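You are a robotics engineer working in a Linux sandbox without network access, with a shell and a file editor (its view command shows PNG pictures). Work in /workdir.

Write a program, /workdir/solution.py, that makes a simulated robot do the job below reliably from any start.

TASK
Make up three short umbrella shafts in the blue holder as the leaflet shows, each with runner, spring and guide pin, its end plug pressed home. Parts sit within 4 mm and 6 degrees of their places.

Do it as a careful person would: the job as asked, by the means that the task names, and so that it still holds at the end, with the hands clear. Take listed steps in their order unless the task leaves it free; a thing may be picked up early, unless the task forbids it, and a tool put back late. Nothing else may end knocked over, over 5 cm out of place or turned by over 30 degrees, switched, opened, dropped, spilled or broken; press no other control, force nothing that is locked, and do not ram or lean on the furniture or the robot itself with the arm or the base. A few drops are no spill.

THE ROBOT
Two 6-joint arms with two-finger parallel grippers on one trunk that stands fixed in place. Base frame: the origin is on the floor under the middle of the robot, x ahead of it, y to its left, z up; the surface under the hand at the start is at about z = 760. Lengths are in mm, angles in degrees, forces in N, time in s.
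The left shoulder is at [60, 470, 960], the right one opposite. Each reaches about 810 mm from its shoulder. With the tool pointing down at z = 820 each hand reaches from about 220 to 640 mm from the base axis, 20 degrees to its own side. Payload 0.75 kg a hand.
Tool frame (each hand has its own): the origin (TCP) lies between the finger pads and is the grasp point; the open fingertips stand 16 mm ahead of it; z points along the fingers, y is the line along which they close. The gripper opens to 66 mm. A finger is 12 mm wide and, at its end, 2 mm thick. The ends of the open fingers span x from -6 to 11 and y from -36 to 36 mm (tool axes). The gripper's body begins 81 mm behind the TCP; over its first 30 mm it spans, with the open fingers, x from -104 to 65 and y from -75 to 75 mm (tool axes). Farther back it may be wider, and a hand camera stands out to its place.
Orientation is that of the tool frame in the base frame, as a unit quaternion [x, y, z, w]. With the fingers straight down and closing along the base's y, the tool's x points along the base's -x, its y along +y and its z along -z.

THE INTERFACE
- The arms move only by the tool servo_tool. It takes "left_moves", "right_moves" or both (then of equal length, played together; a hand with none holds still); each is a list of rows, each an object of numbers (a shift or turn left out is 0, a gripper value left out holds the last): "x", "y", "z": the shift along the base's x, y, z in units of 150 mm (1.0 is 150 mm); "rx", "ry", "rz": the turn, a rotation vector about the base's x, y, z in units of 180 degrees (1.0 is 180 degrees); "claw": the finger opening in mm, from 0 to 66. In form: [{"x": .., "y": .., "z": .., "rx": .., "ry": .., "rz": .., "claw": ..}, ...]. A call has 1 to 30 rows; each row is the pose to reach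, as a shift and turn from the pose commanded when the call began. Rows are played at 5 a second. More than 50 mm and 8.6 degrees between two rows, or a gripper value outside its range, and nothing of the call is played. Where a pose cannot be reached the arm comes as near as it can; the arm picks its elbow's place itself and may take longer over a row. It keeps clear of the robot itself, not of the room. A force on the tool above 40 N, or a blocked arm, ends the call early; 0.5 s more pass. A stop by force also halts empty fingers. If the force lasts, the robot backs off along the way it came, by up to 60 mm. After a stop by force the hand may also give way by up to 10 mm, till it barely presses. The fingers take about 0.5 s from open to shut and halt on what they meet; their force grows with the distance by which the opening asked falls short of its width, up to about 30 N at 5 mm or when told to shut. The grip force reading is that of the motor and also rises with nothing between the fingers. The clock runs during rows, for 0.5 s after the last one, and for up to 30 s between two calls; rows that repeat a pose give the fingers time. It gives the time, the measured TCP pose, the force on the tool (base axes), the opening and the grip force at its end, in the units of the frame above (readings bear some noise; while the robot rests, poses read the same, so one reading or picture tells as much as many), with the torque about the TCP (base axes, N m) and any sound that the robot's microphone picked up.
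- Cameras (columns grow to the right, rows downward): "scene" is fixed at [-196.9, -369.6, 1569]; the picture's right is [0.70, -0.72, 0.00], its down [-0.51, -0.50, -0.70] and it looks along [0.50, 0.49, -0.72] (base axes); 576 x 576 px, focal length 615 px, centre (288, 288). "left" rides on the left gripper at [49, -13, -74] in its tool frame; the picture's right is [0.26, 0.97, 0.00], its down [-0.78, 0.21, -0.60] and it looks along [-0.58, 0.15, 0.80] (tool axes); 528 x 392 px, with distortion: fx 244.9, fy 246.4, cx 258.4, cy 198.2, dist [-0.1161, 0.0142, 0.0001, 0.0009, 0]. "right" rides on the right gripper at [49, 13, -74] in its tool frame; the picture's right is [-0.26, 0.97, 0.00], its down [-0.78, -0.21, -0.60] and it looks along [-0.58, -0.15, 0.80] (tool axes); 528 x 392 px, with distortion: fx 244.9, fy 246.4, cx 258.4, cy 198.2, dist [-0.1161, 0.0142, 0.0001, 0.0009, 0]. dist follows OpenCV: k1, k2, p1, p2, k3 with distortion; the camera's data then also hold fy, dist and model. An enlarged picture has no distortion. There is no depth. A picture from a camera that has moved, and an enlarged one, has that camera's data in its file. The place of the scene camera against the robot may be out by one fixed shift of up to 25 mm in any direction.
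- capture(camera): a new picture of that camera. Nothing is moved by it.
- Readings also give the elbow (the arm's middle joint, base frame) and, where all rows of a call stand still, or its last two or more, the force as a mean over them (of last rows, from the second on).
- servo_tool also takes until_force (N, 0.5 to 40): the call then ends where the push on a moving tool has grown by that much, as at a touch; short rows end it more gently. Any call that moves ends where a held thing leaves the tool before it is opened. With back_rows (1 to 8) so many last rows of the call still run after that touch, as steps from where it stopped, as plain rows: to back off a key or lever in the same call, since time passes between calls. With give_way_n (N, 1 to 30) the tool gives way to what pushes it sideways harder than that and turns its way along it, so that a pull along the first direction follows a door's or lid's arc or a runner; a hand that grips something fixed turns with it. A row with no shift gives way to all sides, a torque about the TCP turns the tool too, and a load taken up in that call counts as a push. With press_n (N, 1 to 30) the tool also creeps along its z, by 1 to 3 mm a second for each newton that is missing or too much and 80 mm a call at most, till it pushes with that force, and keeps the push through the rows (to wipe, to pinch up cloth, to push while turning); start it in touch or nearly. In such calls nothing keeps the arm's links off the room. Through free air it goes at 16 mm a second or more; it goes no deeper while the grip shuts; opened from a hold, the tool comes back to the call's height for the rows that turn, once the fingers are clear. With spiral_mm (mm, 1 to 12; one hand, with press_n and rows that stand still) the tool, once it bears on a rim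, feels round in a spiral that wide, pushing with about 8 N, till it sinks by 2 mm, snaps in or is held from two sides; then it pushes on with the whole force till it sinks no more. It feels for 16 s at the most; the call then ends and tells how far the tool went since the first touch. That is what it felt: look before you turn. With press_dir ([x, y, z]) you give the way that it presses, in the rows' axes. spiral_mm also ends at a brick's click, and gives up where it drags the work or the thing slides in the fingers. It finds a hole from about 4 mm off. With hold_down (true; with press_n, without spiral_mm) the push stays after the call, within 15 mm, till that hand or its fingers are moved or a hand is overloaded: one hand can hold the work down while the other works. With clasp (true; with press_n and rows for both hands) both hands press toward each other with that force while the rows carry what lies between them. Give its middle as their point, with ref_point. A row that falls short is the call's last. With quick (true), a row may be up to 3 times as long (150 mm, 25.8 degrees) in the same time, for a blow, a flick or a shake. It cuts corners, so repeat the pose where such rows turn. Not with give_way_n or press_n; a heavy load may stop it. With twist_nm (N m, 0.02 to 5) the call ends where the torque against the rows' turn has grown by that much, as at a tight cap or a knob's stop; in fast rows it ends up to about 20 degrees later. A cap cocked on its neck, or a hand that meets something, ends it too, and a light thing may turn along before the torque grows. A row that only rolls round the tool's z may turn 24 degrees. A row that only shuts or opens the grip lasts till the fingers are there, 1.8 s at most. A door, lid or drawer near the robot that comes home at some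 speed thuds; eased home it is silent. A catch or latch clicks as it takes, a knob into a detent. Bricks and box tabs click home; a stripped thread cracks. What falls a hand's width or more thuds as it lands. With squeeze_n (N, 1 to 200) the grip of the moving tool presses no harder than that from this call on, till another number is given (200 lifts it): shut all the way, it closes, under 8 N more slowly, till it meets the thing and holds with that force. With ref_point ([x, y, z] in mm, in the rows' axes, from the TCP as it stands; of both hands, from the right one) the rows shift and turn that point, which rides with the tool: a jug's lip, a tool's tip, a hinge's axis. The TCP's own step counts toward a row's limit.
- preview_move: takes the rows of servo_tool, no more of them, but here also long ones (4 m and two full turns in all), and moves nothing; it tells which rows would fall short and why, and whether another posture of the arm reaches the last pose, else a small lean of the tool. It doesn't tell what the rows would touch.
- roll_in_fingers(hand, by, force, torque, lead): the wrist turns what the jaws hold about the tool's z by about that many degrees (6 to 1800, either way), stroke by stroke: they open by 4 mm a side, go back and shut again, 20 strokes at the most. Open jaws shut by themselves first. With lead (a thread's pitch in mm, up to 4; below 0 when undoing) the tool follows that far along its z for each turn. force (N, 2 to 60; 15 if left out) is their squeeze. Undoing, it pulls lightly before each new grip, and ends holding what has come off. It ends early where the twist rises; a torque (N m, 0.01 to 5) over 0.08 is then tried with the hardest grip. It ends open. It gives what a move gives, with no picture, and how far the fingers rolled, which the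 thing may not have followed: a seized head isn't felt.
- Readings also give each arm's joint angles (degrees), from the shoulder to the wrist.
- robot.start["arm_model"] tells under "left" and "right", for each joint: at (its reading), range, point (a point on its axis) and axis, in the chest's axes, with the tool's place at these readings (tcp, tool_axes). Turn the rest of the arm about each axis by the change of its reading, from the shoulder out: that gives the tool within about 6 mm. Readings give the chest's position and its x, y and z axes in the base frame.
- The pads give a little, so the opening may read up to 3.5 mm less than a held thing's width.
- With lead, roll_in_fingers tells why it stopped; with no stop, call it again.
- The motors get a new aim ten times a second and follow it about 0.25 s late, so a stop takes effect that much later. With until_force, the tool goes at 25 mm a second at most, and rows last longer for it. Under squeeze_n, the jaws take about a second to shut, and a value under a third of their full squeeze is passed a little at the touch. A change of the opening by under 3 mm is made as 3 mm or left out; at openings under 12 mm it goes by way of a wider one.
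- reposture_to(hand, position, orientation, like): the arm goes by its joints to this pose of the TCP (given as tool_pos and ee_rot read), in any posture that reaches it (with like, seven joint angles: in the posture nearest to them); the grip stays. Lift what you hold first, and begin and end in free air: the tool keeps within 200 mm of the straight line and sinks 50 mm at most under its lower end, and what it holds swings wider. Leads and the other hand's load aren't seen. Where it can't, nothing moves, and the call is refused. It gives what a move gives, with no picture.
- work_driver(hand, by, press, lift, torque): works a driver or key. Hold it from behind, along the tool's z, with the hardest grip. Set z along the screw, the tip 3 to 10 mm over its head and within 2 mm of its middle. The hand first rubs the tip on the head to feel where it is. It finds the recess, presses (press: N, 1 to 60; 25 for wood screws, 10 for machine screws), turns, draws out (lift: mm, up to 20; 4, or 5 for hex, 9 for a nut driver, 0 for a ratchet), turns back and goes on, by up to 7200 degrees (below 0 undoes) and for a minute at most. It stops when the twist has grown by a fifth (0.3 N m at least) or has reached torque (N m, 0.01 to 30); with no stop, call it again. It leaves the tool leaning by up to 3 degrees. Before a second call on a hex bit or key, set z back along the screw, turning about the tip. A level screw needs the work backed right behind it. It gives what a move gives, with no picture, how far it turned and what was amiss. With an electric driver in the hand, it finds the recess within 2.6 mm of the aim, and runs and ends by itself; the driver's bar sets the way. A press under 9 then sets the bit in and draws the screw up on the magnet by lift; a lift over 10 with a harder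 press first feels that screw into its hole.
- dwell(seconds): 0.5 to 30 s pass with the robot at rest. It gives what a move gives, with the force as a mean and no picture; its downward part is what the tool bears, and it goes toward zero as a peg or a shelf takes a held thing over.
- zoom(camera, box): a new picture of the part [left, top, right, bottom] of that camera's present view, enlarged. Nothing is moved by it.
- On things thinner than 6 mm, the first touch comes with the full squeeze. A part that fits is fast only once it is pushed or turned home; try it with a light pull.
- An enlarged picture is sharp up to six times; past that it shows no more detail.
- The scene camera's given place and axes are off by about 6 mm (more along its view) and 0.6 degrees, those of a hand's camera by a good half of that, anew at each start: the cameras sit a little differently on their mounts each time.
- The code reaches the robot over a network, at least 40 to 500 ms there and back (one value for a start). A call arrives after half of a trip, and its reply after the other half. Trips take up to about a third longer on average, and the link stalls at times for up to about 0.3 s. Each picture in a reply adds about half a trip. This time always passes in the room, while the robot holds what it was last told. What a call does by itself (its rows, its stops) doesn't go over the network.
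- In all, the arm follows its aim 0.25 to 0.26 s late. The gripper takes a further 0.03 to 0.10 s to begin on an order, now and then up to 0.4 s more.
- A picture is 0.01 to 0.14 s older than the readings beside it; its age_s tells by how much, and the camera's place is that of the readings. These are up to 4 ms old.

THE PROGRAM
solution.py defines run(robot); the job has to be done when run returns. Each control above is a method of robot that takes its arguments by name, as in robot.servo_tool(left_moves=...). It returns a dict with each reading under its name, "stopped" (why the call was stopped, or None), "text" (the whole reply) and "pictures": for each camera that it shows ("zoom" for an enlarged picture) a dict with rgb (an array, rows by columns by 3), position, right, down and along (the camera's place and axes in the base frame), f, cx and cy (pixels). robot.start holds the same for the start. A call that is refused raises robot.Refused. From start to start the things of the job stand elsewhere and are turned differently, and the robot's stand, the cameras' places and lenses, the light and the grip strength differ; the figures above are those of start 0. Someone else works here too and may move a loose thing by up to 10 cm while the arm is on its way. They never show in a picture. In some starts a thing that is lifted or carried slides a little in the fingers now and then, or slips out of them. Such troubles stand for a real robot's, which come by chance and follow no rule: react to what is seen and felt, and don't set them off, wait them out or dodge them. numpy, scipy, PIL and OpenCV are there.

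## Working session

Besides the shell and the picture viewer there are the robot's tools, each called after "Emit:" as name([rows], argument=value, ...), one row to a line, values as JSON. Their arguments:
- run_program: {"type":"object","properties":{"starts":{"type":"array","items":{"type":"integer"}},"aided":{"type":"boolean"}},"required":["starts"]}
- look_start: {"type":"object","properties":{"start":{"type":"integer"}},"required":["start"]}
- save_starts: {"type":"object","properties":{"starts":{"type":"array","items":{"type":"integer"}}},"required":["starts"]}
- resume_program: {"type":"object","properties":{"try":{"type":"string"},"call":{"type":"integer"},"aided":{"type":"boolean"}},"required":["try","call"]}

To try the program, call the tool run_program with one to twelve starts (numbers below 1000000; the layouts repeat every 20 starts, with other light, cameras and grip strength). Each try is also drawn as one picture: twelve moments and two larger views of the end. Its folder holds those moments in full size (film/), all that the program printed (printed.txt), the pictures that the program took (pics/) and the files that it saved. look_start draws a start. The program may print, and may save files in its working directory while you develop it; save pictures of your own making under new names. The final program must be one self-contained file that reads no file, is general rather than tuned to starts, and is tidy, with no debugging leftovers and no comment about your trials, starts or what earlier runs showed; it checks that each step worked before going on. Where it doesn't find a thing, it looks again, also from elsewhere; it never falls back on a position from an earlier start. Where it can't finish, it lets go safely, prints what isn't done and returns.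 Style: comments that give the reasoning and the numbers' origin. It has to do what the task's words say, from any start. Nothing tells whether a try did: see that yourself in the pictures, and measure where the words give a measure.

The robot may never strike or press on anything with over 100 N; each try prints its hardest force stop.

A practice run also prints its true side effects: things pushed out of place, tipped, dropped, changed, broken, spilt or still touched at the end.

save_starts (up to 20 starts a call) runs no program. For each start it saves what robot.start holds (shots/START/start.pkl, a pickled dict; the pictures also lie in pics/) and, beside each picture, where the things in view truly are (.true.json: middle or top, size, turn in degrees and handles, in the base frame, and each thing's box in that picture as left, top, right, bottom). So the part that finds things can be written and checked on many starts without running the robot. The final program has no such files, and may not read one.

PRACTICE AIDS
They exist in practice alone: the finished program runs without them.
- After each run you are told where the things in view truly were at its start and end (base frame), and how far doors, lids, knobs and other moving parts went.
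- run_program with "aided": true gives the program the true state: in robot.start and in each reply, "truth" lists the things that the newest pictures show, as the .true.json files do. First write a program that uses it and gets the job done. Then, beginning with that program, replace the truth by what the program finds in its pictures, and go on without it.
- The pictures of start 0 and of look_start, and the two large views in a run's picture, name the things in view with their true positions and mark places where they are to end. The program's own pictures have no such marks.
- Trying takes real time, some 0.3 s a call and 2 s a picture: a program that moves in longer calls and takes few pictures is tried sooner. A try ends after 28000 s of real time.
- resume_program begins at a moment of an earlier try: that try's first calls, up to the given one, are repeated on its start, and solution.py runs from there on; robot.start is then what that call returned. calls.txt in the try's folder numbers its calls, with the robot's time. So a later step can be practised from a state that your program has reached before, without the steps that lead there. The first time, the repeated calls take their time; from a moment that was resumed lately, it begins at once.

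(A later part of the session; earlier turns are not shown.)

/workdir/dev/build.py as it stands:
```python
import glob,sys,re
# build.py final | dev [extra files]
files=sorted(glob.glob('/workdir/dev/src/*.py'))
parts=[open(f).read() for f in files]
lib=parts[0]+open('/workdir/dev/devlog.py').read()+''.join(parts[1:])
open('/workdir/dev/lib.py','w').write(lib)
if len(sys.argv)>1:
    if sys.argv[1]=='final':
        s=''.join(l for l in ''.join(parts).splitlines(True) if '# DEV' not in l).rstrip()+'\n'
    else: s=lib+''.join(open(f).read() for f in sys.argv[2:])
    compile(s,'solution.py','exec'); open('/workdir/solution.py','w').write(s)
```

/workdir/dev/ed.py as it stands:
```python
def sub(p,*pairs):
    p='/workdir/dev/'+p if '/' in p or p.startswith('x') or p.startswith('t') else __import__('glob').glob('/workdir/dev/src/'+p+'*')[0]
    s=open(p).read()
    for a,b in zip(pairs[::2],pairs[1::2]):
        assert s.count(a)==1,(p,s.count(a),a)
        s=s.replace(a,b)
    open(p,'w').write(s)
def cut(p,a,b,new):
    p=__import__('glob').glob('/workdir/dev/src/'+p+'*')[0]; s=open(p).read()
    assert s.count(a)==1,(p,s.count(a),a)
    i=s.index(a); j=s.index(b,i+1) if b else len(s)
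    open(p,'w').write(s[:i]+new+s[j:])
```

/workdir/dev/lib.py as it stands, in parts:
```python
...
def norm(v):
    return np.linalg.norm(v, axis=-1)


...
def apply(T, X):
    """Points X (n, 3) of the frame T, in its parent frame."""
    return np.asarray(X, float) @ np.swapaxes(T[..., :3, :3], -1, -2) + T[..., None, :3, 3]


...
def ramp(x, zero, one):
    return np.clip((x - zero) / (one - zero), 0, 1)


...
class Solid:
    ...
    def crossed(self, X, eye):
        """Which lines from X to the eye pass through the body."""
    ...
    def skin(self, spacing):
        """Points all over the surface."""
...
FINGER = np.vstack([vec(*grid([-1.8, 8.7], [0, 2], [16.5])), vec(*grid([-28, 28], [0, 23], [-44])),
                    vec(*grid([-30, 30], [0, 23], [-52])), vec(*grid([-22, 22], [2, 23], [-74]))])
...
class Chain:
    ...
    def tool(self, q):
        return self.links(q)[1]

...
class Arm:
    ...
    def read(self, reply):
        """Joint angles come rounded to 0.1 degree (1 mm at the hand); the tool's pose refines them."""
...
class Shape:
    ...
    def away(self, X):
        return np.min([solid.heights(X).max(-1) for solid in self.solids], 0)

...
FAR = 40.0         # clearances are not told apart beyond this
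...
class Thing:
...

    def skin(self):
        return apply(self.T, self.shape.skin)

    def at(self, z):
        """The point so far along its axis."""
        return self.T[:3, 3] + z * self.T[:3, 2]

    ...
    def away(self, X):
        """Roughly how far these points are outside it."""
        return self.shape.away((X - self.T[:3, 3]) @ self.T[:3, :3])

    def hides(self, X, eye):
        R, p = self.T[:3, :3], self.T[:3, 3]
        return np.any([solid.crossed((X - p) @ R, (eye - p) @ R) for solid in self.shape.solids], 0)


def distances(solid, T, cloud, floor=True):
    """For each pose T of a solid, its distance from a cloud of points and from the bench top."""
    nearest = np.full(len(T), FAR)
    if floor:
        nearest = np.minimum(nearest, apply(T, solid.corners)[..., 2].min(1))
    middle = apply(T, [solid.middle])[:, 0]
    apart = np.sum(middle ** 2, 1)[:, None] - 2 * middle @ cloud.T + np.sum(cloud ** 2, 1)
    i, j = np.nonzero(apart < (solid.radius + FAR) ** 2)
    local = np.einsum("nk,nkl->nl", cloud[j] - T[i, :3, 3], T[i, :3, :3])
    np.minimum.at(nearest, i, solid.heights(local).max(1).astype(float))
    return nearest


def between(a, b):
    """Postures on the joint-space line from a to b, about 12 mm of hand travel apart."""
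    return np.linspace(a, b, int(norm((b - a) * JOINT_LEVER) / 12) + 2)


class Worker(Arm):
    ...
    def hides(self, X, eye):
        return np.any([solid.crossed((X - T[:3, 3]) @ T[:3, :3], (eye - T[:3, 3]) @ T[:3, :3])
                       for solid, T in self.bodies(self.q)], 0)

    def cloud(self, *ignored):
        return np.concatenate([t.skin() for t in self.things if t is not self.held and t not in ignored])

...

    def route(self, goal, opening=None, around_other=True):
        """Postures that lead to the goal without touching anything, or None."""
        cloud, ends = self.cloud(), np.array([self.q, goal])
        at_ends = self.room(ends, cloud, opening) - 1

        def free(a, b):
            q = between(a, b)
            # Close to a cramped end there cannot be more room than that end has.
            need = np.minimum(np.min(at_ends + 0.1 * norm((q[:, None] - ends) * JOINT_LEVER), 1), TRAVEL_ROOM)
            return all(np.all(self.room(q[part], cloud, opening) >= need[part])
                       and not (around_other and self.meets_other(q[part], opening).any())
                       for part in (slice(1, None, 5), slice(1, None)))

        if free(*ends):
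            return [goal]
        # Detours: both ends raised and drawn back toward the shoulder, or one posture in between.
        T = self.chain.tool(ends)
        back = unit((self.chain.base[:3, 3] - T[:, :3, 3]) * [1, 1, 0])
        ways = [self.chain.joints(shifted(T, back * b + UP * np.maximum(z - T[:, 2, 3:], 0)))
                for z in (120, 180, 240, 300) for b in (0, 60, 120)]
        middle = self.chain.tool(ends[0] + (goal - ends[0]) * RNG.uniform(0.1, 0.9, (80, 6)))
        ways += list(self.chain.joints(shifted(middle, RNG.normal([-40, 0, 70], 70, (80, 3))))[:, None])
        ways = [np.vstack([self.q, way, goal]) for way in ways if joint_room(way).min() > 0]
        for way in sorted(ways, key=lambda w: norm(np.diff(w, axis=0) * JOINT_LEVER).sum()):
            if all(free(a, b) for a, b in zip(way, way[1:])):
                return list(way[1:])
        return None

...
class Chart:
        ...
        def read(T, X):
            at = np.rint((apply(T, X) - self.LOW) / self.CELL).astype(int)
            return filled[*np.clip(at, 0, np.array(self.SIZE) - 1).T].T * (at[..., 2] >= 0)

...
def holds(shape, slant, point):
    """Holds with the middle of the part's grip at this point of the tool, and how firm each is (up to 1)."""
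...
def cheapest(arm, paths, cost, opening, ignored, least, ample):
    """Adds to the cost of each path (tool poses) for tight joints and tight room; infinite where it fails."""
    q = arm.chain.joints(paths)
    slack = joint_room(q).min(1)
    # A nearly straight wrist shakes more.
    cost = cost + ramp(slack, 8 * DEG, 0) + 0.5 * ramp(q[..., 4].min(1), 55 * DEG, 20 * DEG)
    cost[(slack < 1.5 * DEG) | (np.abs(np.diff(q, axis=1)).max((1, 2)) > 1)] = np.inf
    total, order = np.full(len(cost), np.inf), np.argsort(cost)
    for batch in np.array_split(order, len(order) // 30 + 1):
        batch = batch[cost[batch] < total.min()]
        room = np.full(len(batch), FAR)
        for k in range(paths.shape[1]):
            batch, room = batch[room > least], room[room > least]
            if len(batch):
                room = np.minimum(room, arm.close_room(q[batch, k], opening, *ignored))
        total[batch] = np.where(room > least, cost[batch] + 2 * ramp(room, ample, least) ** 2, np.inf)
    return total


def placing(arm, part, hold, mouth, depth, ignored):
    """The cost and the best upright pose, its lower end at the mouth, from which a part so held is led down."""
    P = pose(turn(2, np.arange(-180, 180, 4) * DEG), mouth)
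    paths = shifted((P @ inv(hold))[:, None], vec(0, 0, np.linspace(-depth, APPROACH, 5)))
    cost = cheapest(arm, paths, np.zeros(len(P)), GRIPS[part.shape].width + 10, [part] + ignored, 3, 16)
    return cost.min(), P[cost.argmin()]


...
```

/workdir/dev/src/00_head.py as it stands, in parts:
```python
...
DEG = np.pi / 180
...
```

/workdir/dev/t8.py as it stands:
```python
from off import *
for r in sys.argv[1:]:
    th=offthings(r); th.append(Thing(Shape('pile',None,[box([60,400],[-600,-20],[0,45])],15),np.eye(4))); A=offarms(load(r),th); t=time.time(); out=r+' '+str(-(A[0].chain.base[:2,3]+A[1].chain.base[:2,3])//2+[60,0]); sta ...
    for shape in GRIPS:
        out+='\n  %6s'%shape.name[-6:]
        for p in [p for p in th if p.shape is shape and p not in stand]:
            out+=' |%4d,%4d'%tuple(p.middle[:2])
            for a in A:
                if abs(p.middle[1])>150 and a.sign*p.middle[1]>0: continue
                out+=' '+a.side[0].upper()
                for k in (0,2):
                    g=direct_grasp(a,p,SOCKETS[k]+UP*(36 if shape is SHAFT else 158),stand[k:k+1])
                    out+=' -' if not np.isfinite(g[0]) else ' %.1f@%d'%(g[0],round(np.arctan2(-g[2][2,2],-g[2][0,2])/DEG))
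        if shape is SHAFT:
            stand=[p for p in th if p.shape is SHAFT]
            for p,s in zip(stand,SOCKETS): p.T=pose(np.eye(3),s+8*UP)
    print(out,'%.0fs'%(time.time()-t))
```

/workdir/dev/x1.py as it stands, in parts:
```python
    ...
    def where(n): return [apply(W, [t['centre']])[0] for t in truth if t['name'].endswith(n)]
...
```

View /workdir/start0/pics/000_scene.png

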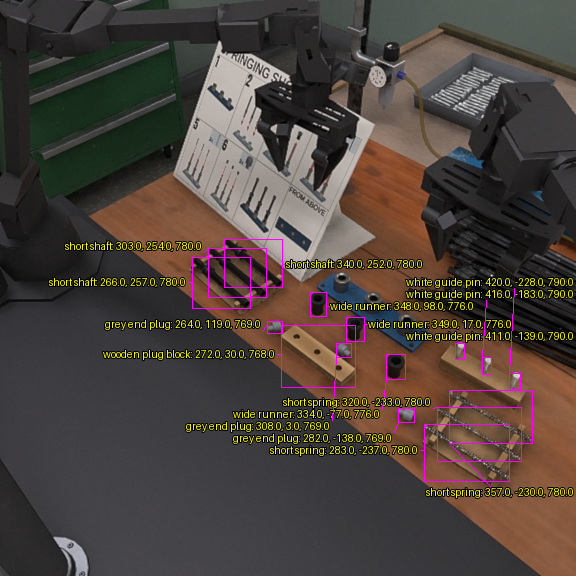

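```bash
cd /workdir/dev; python3 - <<'EOF'
from ed import *
cut('40','def distances(','def between(','''class Cloud:
    """Points to keep clear of, sorted into cells so that the distant ones cost little."""
    CELL = 24

    def __init__(self, points):
        self.points = np.concatenate(points).astype(np.float32)
        cells = np.floor(self.points / self.CELL).astype(int)
        _, first, self.cell = np.unique(cells @ [1, 1000, 1000000], return_index=True, return_inverse=True)
        self.centres = (cells[first] + 0.5) * self.CELL

    def distances(self, solid, T, far=FAR):
        """For each pose T of a solid, its distance from the nearest point."""
        normals = (solid.faces[:, :3] @ T[:, :3, :3].mT).swapaxes(0, 1).astype(np.float32)
        offsets = (solid.faces[:, 3:] - np.sum(normals * T[:, :3, 3], -1)).astype(np.float32)
        rough = (normals @ self.centres.T.astype(np.float32) + offsets[..., None]).max(0)
        near = rough < np.minimum(far, rough.min(1, keepdims=True) + self.CELL) + self.CELL
        some = np.flatnonzero(near.any(0)[self.cell])
        i, j = np.nonzero(near[:, self.cell[some]])
        nearest = np.full(len(T), far, np.float32)
        local = np.einsum("nk,nkl->ln", self.points[some[j]] - T[i, :3, 3], T[i, :3, :3]).astype(np.float32)
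        np.minimum.at(nearest, i, (solid.faces[:, :3] @ local + solid.faces[:, 3:]).max(0))
        return nearest


def lowest(solid, T):
    return apply(T, solid.corners)[..., 2].min(-1)


''')
cut('40','    def skin(self):\n        return np.concatenate([apply(T, solid.skin(20))','    def hides(self, X, eye):\n        return np.any([solid.crossed((X - T','''    def skin(self):
        return [apply(T, solid.skin(20)) for solid, T in self.bodies(self.q)]

''')
cut('40','    def cloud(self','    def route(','''    def obstacles(self, ignored=()):
        return [thing for thing in self.things if thing is not self.held and thing not in ignored]

    def cloud(self, ignored=()):
        return Cloud([thing.skin() for thing in self.obstacles(ignored)])

    def laden(self, q, opening):
        """The solids of the arm and of what it holds."""
        load = self.held.shape.solids if self.held else []
        return self.bodies(q, opening) + [(solid, self.chain.tool(q) @ self.hold) for solid in load]

    def room(self, q, cloud, opening=None):
        """Clearance from a cloud and from the bench top in each of these postures."""
        return np.min([np.minimum(cloud.distances(solid, T), lowest(solid, T)) for solid, T in self.laden(q, opening)], 0)

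    def close_room(self, q, opening, cloud, obstacles, ample):
        """Clearance in close work, where the fingers may come 5 mm nearer to things than the rest of the arm."""
        bodies = self.bodies(q, opening)
        rooms = [np.minimum(cloud.distances(solid, T, ample + more), lowest(solid, T)) - more
                 for (solid, T), more in zip(bodies, [5] * (len(bodies) - 2) + [0, 0])]
        # A fingertip is thin enough to pass between the cloud's points.
        tips = apply(bodies[-1][1], np.vstack([(FINGER[:4] + [0, opening / 2, 0]) * [1, s, 1] for s in (-1, 1)]))
        middle, spread = tips.mean((0, 1)), norm(np.ptp(tips, axis=(0, 1)))
        return np.min(rooms + [t.away(tips).min(1) for t in obstacles if t.away(middle) < spread + ample], 0)

    def meets_other(self, q, opening=None):
        other = Cloud(self.other.skin())
        return np.min([other.distances(solid, T) for solid, T in self.laden(q, opening)], 0) < 28

''')
cut('55','    total, order = np.full(len(cost), np.inf)','def placing','''    total, order = np.full(len(cost), np.inf), np.argsort(cost)
    cloud, obstacles = arm.cloud(ignored), arm.obstacles(ignored)
    for batch in np.array_split(order, len(order) // 60 + 1):
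        batch = batch[cost[batch] < total.min()]
        room = np.full(len(batch), FAR)
        for k in range(paths.shape[1]):
            batch, room = batch[room > least], room[room > least]
            if len(batch):
                room = np.minimum(room, arm.close_room(q[batch, k], opening, cloud, obstacles, ample))
        total[batch] = np.where(room > least, cost[batch] + 2 * ramp(room, ample, least) ** 2, np.inf)
    return total


''')
s=open('off.py').read()
if 'OMP' not in s: open('off.py','w').write("import os; os.environ['OMP_NUM_THREADS']=os.environ['OPENBLAS_NUM_THREADS']='1'\n"+s)
EOF
ls /tmp/things_*; time timeout 500 python3 t8.py 14_21
```

```text
/tmp/things_14_20.pkl
/tmp/things_14_21.pkl
/tmp/things_14_22.pkl
/tmp/things_14_24.pkl
/tmp/things_14_25.pkl
/tmp/things_14_26.pkl
/tmp/things_14_27.pkl
/tmp/things_14_28.pkl
/tmp/things_14_30.pkl
/tmp/things_14_31.pkl
/tmp/things_7_12.pkl
/tmp/things_7_3.pkl
14_21 [416.  30.]
   shaft | -70, 234 L 0.3@34 0.3@34 |-106, 235 L 0.4@34 0.3@34 |-143, 235 L 0.2@40 0.2@40
  runner |  57,  26 L - - R - - | -89, 118 L 0.1@46 0.2@46 R 0.3@54 1.4@34 | -85, -20 L 0.1@46 0.2@46 R 0.0@46 1.1@34
  spring | -97,-256 R 0.3@40 0.4@40 |-133,-247 R 0.3@40 0.5@34 | -61,-264 R 0.3@34 0.4@34
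  de pin |  17,-156 R 0.0@54 0.2@46 |  17,-246 R 0.0@54 0.2@46 |  17,-201 R 0.0@54 0.2@46
  d plug | -60,  43 L 4.1@40 - R - - | -71,   3 L 5.9@15 5.8@15 R - - | -46, -69 L - - R - - 22s
real	0m22.732s
user	0m22.360s
sys	0m0.315s
```

```bash
cd /workdir/dev; python3 - <<'EOF'
from ed import *
sub('t8.py',"out+=' |%4d,%4d'%tuple(p.middle[:2])","out+=' |%d,%d'%tuple(p.middle[:2])+(' up' if p.T[2,2]>.7 else ' DOWN' if p.T[2,2]<-.7 else ' h%d'%(np.arctan2(p.T[1,2],p.T[0,2])/DEG))")
EOF
(timeout 560 python3 t8.py 14_20 14_21 14_22 7_3 14_24 14_25 > /tmp/o1 &
timeout 560 python3 t8.py 14_26 14_27 14_28 14_30 14_31 7_12 > /tmp/o2; wait); cat /tmp/o1 /tmp/o2
```

```text
14_20 [415.  27.]
   shaft |-108,225 h-93 L 0.2@40 0.3@40 |-71,223 h-93 L 0.6@34 0.5@34 |-145,227 h-93 L 0.2@40 0.2@40
  runner |-64,68 up L 0.1@46 0.2@46 R 0.2@46 1.2@34 |-63,-11 up L 0.1@46 0.3@46 R 0.0@54 1.0@34 |-62,-55 up L 0.1@46 0.2@46 R 0.1@46 1.0@34
  spring |-129,-267 h-84 R 0.3@40 0.5@40 |-92,-264 h-84 R 0.3@40 0.5@34 |-55,-261 h-85 R 0.3@40 0.4@34
  de pin |9,-259 up R 0.0@46 0.2@46 |-1,-168 up R 0.0@46 0.2@46 |3,-213 up R 0.0@54 0.2@46
  d plug |-130,-167 h-71 R 1.9@28 1.9@28 |-148,90 h-24 L 3.1@22 3.1@22 R - - |-104,-25 h87 L 6.7@15 6.6@15 R - - 15s
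14_21 [416.  30.]
   shaft |-70,234 h-90 L 0.3@34 0.3@34 |-106,235 h-90 L 0.3@34 0.3@34 |-143,235 h-90 L 0.3@40 0.3@40
  runner |57,26 up L - - R - - |-89,118 up L 0.1@46 0.2@46 R 0.3@54 1.5@34 |-85,-20 up L 0.1@46 0.2@46 R 0.0@54 1.1@34
  spring |-97,-256 h-103 R 0.2@40 0.5@34 |-133,-247 h-103 R 0.2@40 0.4@34 |-61,-264 h-103 R 0.4@34 0.5@34
  de pin |17,-156 up R 0.0@46 0.2@46 |17,-246 up R 0.0@54 0.2@46 |17,-201 up R 0.0@54 0.2@46
  d plug |-60,43 h89 L - - R - - |-71,3 h73 L 5.6@15 5.6@15 R - - |-46,-69 DOWN L - - R - - 20s
14_22 [509. -23.]
   shaft |-80,241 h-89 L 0.9@40 0.3@40 |-117,241 h-89 L 0.9@40 0.2@40 |-154,240 h-89 L 0.9@40 0.2@40
  runner |-141,-105 up L 2.3@28 0.5@46 R 0.0@46 1.0@34 |-56,-36 up L 7.0@34 0.4@46 R 0.0@54 1.2@34 |-87,51 up L 1.9@28 0.1@46 R 0.0@54 1.0@34
  spring |-106,-208 h78 R 0.3@40 0.5@40 |-69,-217 h-102 R 0.5@40 0.8@40 |-142,-201 h78 R 0.3@40 0.6@40
  de pin |2,-214 up R 0.0@54 0.4@46 |5,-259 up R 0.0@46 0.4@46 |-1,-169 up R 0.0@54 0.4@46
  d plug |-140,0 up L 2.3@34 1.7@46 R 1.7@40 1.9@40 |-108,103 h-94 L 3.1@15 2.9@15 R 2.9@22 2.9@22 |-94,-107 h-39 L - - R 2.6@22 2.7@22 16s
7_3 [415. -73.]
   shaft |-70,254 h-86 L 0.7@34 0.3@34 |-108,251 h-86 L 0.7@34 0.4@34 |-145,250 h-86 L 0.6@40 0.2@40
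  runner |-10,-140 up L - - R 0.0@54 0.0@54 |-63,1 up L - 0.0@46 R 0.0@54 0.0@46 |-67,115 up L 2.5@28 0.0@46 R 0.0@46 0.0@46
  spring |-126,-257 h98 R 0.3@40 0.2@40 |-89,-253 h-82 R 0.3@40 0.2@40 |-53,-247 h98 R 0.3@40 0.3@40
  de pin |23,-281 up R 0.0@46 0.0@54 |28,-236 up R 0.0@54 0.0@46 |35,-199 up R 0.0@46 0.0@46
  d plug |-143,3 DOWN L - - R - - |-154,107 h55 L 0.7@40 0.2@46 R - - |-78,-96 h53 L - - R - - 13s
14_24 [463.  78.]
   shaft |-66,254 h-90 L 0.9@28 0.8@34 |-103,254 h-90 L 0.3@34 0.3@34 |-140,253 h-90 L 0.3@34 0.3@34
  runner |-69,46 up L 0.0@46 0.3@46 R 0.6@46 - |-56,-72 up L 0.0@46 0.3@46 R 0.0@46 - |-145,119 up L 0.0@46 0.3@46 R 1.4@46 5.8@22
  spring |-136,-197 h-94 R 0.3@34 2.0@22 |-62,-203 h85 R 0.6@40 1.9@22 |-99,-201 h-94 R 0.6@34 1.9@22
  de pin |2,-189 up R 0.0@46 2.7@22 |9,-233 up R 0.0@46 2.7@22 |-3,-144 up L 0.3@46 0.3@46 R 0.0@46 3.1@22
  d plug |-125,8 up L 1.6@46 1.5@46 R 1.7@46 3.2@34 |-66,137 h49 L 6.4@15 - R - - |-145,-102 h-29 L 6.0@15 6.3@15 R 2.6@22 3.1@15 16s
14_25 [413.  28.]
   shaft |-75,227 h-92 L 0.3@34 0.3@34 |-113,229 h-91 L 0.4@34 0.3@34 |-150,230 h-92 L 0.3@34 0.3@34
  runner |-76,52 up L 0.1@46 0.2@46 R 0.0@54 1.1@34 |-91,-34 up L 0.1@46 0.2@46 R 0.0@46 0.9@34 |-102,-87 up L 0.1@46 0.2@46 R 0.0@46 0.9@34
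  spring |-59,-200 h95 R 0.3@40 0.4@40 |-95,-203 h95 R 0.3@40 0.4@34 |-132,-207 h-84 R 0.3@40 0.4@34
  de pin |25,-185 up R 0.0@54 0.2@46 |25,-231 up R 0.0@54 0.2@46 |25,-140 up L 2.8@28 2.8@28 R 0.0@54 0.2@46
  d plug |-147,64 DOWN L - - R - - |-155,106 up L 0.5@54 0.4@54 R 1.5@34 1.5@34 |-173,-72 up L 0.8@54 0.8@54 R 0.3@46 0.4@46 11s
14_26 [409.  28.]
   shaft |-82,225 h-91 L 0.2@40 0.3@40 |-155,227 h-91 L 0.3@40 0.2@40 |-118,226 h-91 L 0.2@40 0.2@40
  runner |58,40 up L - - R - - |-61,21 up L 0.1@46 0.2@46 R 0.0@54 0.9@34 |-17,-115 up L 0.3@46 0.4@46 R 0.0@46 0.9@34
  spring |-128,-263 h107 R 0.2@40 0.5@40 |-93,-251 h-72 R 0.3@40 0.5@34 |-57,-240 h-72 R 0.3@40 0.4@34
  de pin |23,-226 up R 0.0@54 0.2@46 |25,-180 up R 0.0@54 0.2@46 |21,-272 up R 0.0@54 0.2@46
  d plug |-135,14 up L 2.1@46 2.2@40 R 2.0@46 2.1@46 |-89,118 h101 L 0.3@40 0.3@40 R 5.6@15 5.3@15 |-80,-45 DOWN L - - R - - 21s
14_27 [415.  30.]
   shaft |-61,238 h-99 L 0.3@40 0.2@40 |-94,244 h-98 L 0.5@34 0.5@34 |-131,249 h-98 L 0.3@40 0.2@40
  runner |-146,-79 up L 0.1@46 0.2@46 R 0.0@54 1.1@34 |-79,-44 up L 0.1@46 0.2@46 R 0.0@54 1.2@34 |66,83 up L - - R - -
  spring |-77,-209 h98 R 0.3@34 0.5@34 |-151,-220 h98 R 0.4@34 0.5@34 |-114,-215 h-81 R 0.4@34 0.5@34
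  de pin |19,-152 up R 0.0@54 0.3@46 |21,-198 up R 0.0@54 0.3@46 |22,-243 up R 0.0@54 0.3@46
  d plug |-143,35 up L 1.9@46 1.9@46 R 1.8@46 2.0@46 |-56,41 h-62 L - - R - - |-83,-116 h-33 L - - R 4.1@22 3.8@22 22s
14_28 [412.  28.]
   shaft |-69,265 h-90 L 0.2@40 0.3@40 |-106,265 h-90 L 0.2@40 0.3@40 |-143,266 h-90 L 0.3@40 0.3@40
  runner |-76,3 up L 0.1@46 0.2@46 R 0.0@54 0.9@34 |-79,-53 up L 0.1@46 0.2@46 R 0.0@46 0.9@34 |-70,50 up L 0.1@46 0.2@46 R 0.0@54 2.7@40
  spring |-160,-232 h91 R 0.3@40 0.4@34 |-122,-232 h-88 R 0.2@40 0.4@34 |-85,-230 h91 R 0.3@34 0.4@40
  de pin |-4,-260 up R 0.0@46 0.2@46 |4,-216 up R 0.0@46 0.2@46 |13,-172 up R 0.0@46 0.2@46
  d plug |-150,35 up L 1.1@46 1.2@46 R 1.2@40 1.3@46 |-62,154 h-114 L 0.7@34 0.7@34 |-72,-111 h-92 L - - R 1.3@40 1.3@40 12s
14_30 [468.  80.]
   shaft |-89,189 h-85 L 0.3@34 0.3@34 |-127,187 h-85 L 0.3@40 0.2@40 |-164,184 h-85 L 0.3@40 0.2@40
  runner |-92,34 up L 0.0@46 0.2@46 R 0.3@46 - |72,66 up L - 2.8@78 R - - |-84,-51 up L 0.0@46 0.2@46 R 0.0@46 5.4@22
  spring |-83,-214 h94 R 0.4@34 2.0@22 |-156,-221 h-86 R 0.3@40 2.0@22 |-119,-219 h-86 R 0.3@40 2.0@22
  de pin |-16,-168 up R 0.0@46 2.8@28 |-17,-214 up R 0.0@46 2.7@22 |-17,-259 up R 0.0@46 2.7@22
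  d plug |-157,-2 up L 1.9@46 1.8@46 R 1.9@46 3.4@34 |-118,-122 h-109 L 7.0@15 - R 2.5@22 3.2@22 |-12,-48 h24 L - - R - - 19s
14_31 [457.  81.]
   shaft |-92,265 h-84 L 0.2@40 0.3@40 |-55,269 h-84 L 1.2@22 1.2@28 |-130,262 h-84 L 0.2@40 0.3@40
  runner |-120,-23 up L 0.0@46 0.3@46 R 0.1@46 5.9@22 |39,91 up L - - R - - |-2,-114 DOWN L - - R - -
  spring |-77,-186 h91 R 0.7@28 1.9@22 |-151,-186 h91 R 0.3@34 1.9@22 |-114,-187 h-88 R 0.5@34 2.0@22
  de pin |-7,-217 up R 0.0@46 2.4@28 |-2,-262 up R 0.0@46 2.4@28 |-12,-172 up R 0.0@46 2.4@28
  d plug |-61,100 up L 1.8@46 1.7@40 R - - |-124,-73 h5 L - - R - - |-123,76 h-6 L - - R - - 19s
7_12 [414. -72.]
   shaft |-72,237 h-91 L 1.0@34 0.6@34 |-109,238 h-91 L 0.7@34 0.3@34 |-146,240 h-91 L 0.7@34 0.3@34
  runner |-177,100 up L 2.2@28 0.1@46 R 0.0@46 0.0@46 |-71,114 up L 3.6@28 0.1@46 R 0.0@54 0.0@46 |-61,-42 up L 6.1@28 0.3@54 R 0.0@54 0.0@46
  spring |-52,-189 h90 R 0.4@40 0.4@40 |-126,-188 h90 R 0.3@40 0.2@40 |-89,-180 h-89 R 0.4@34 0.3@34
  de pin |-3,-279 up R 0.0@54 0.0@54 |-4,-188 up R 0.0@54 0.0@54 |-5,-240 up R 0.0@54 0.0@54
  d plug |-93,8 h-16 L - - R - - |1,129 h3 L - - R - - |-116,-101 up L 4.0@40 3.1@54 R 0.3@46 0.3@46 14s
```

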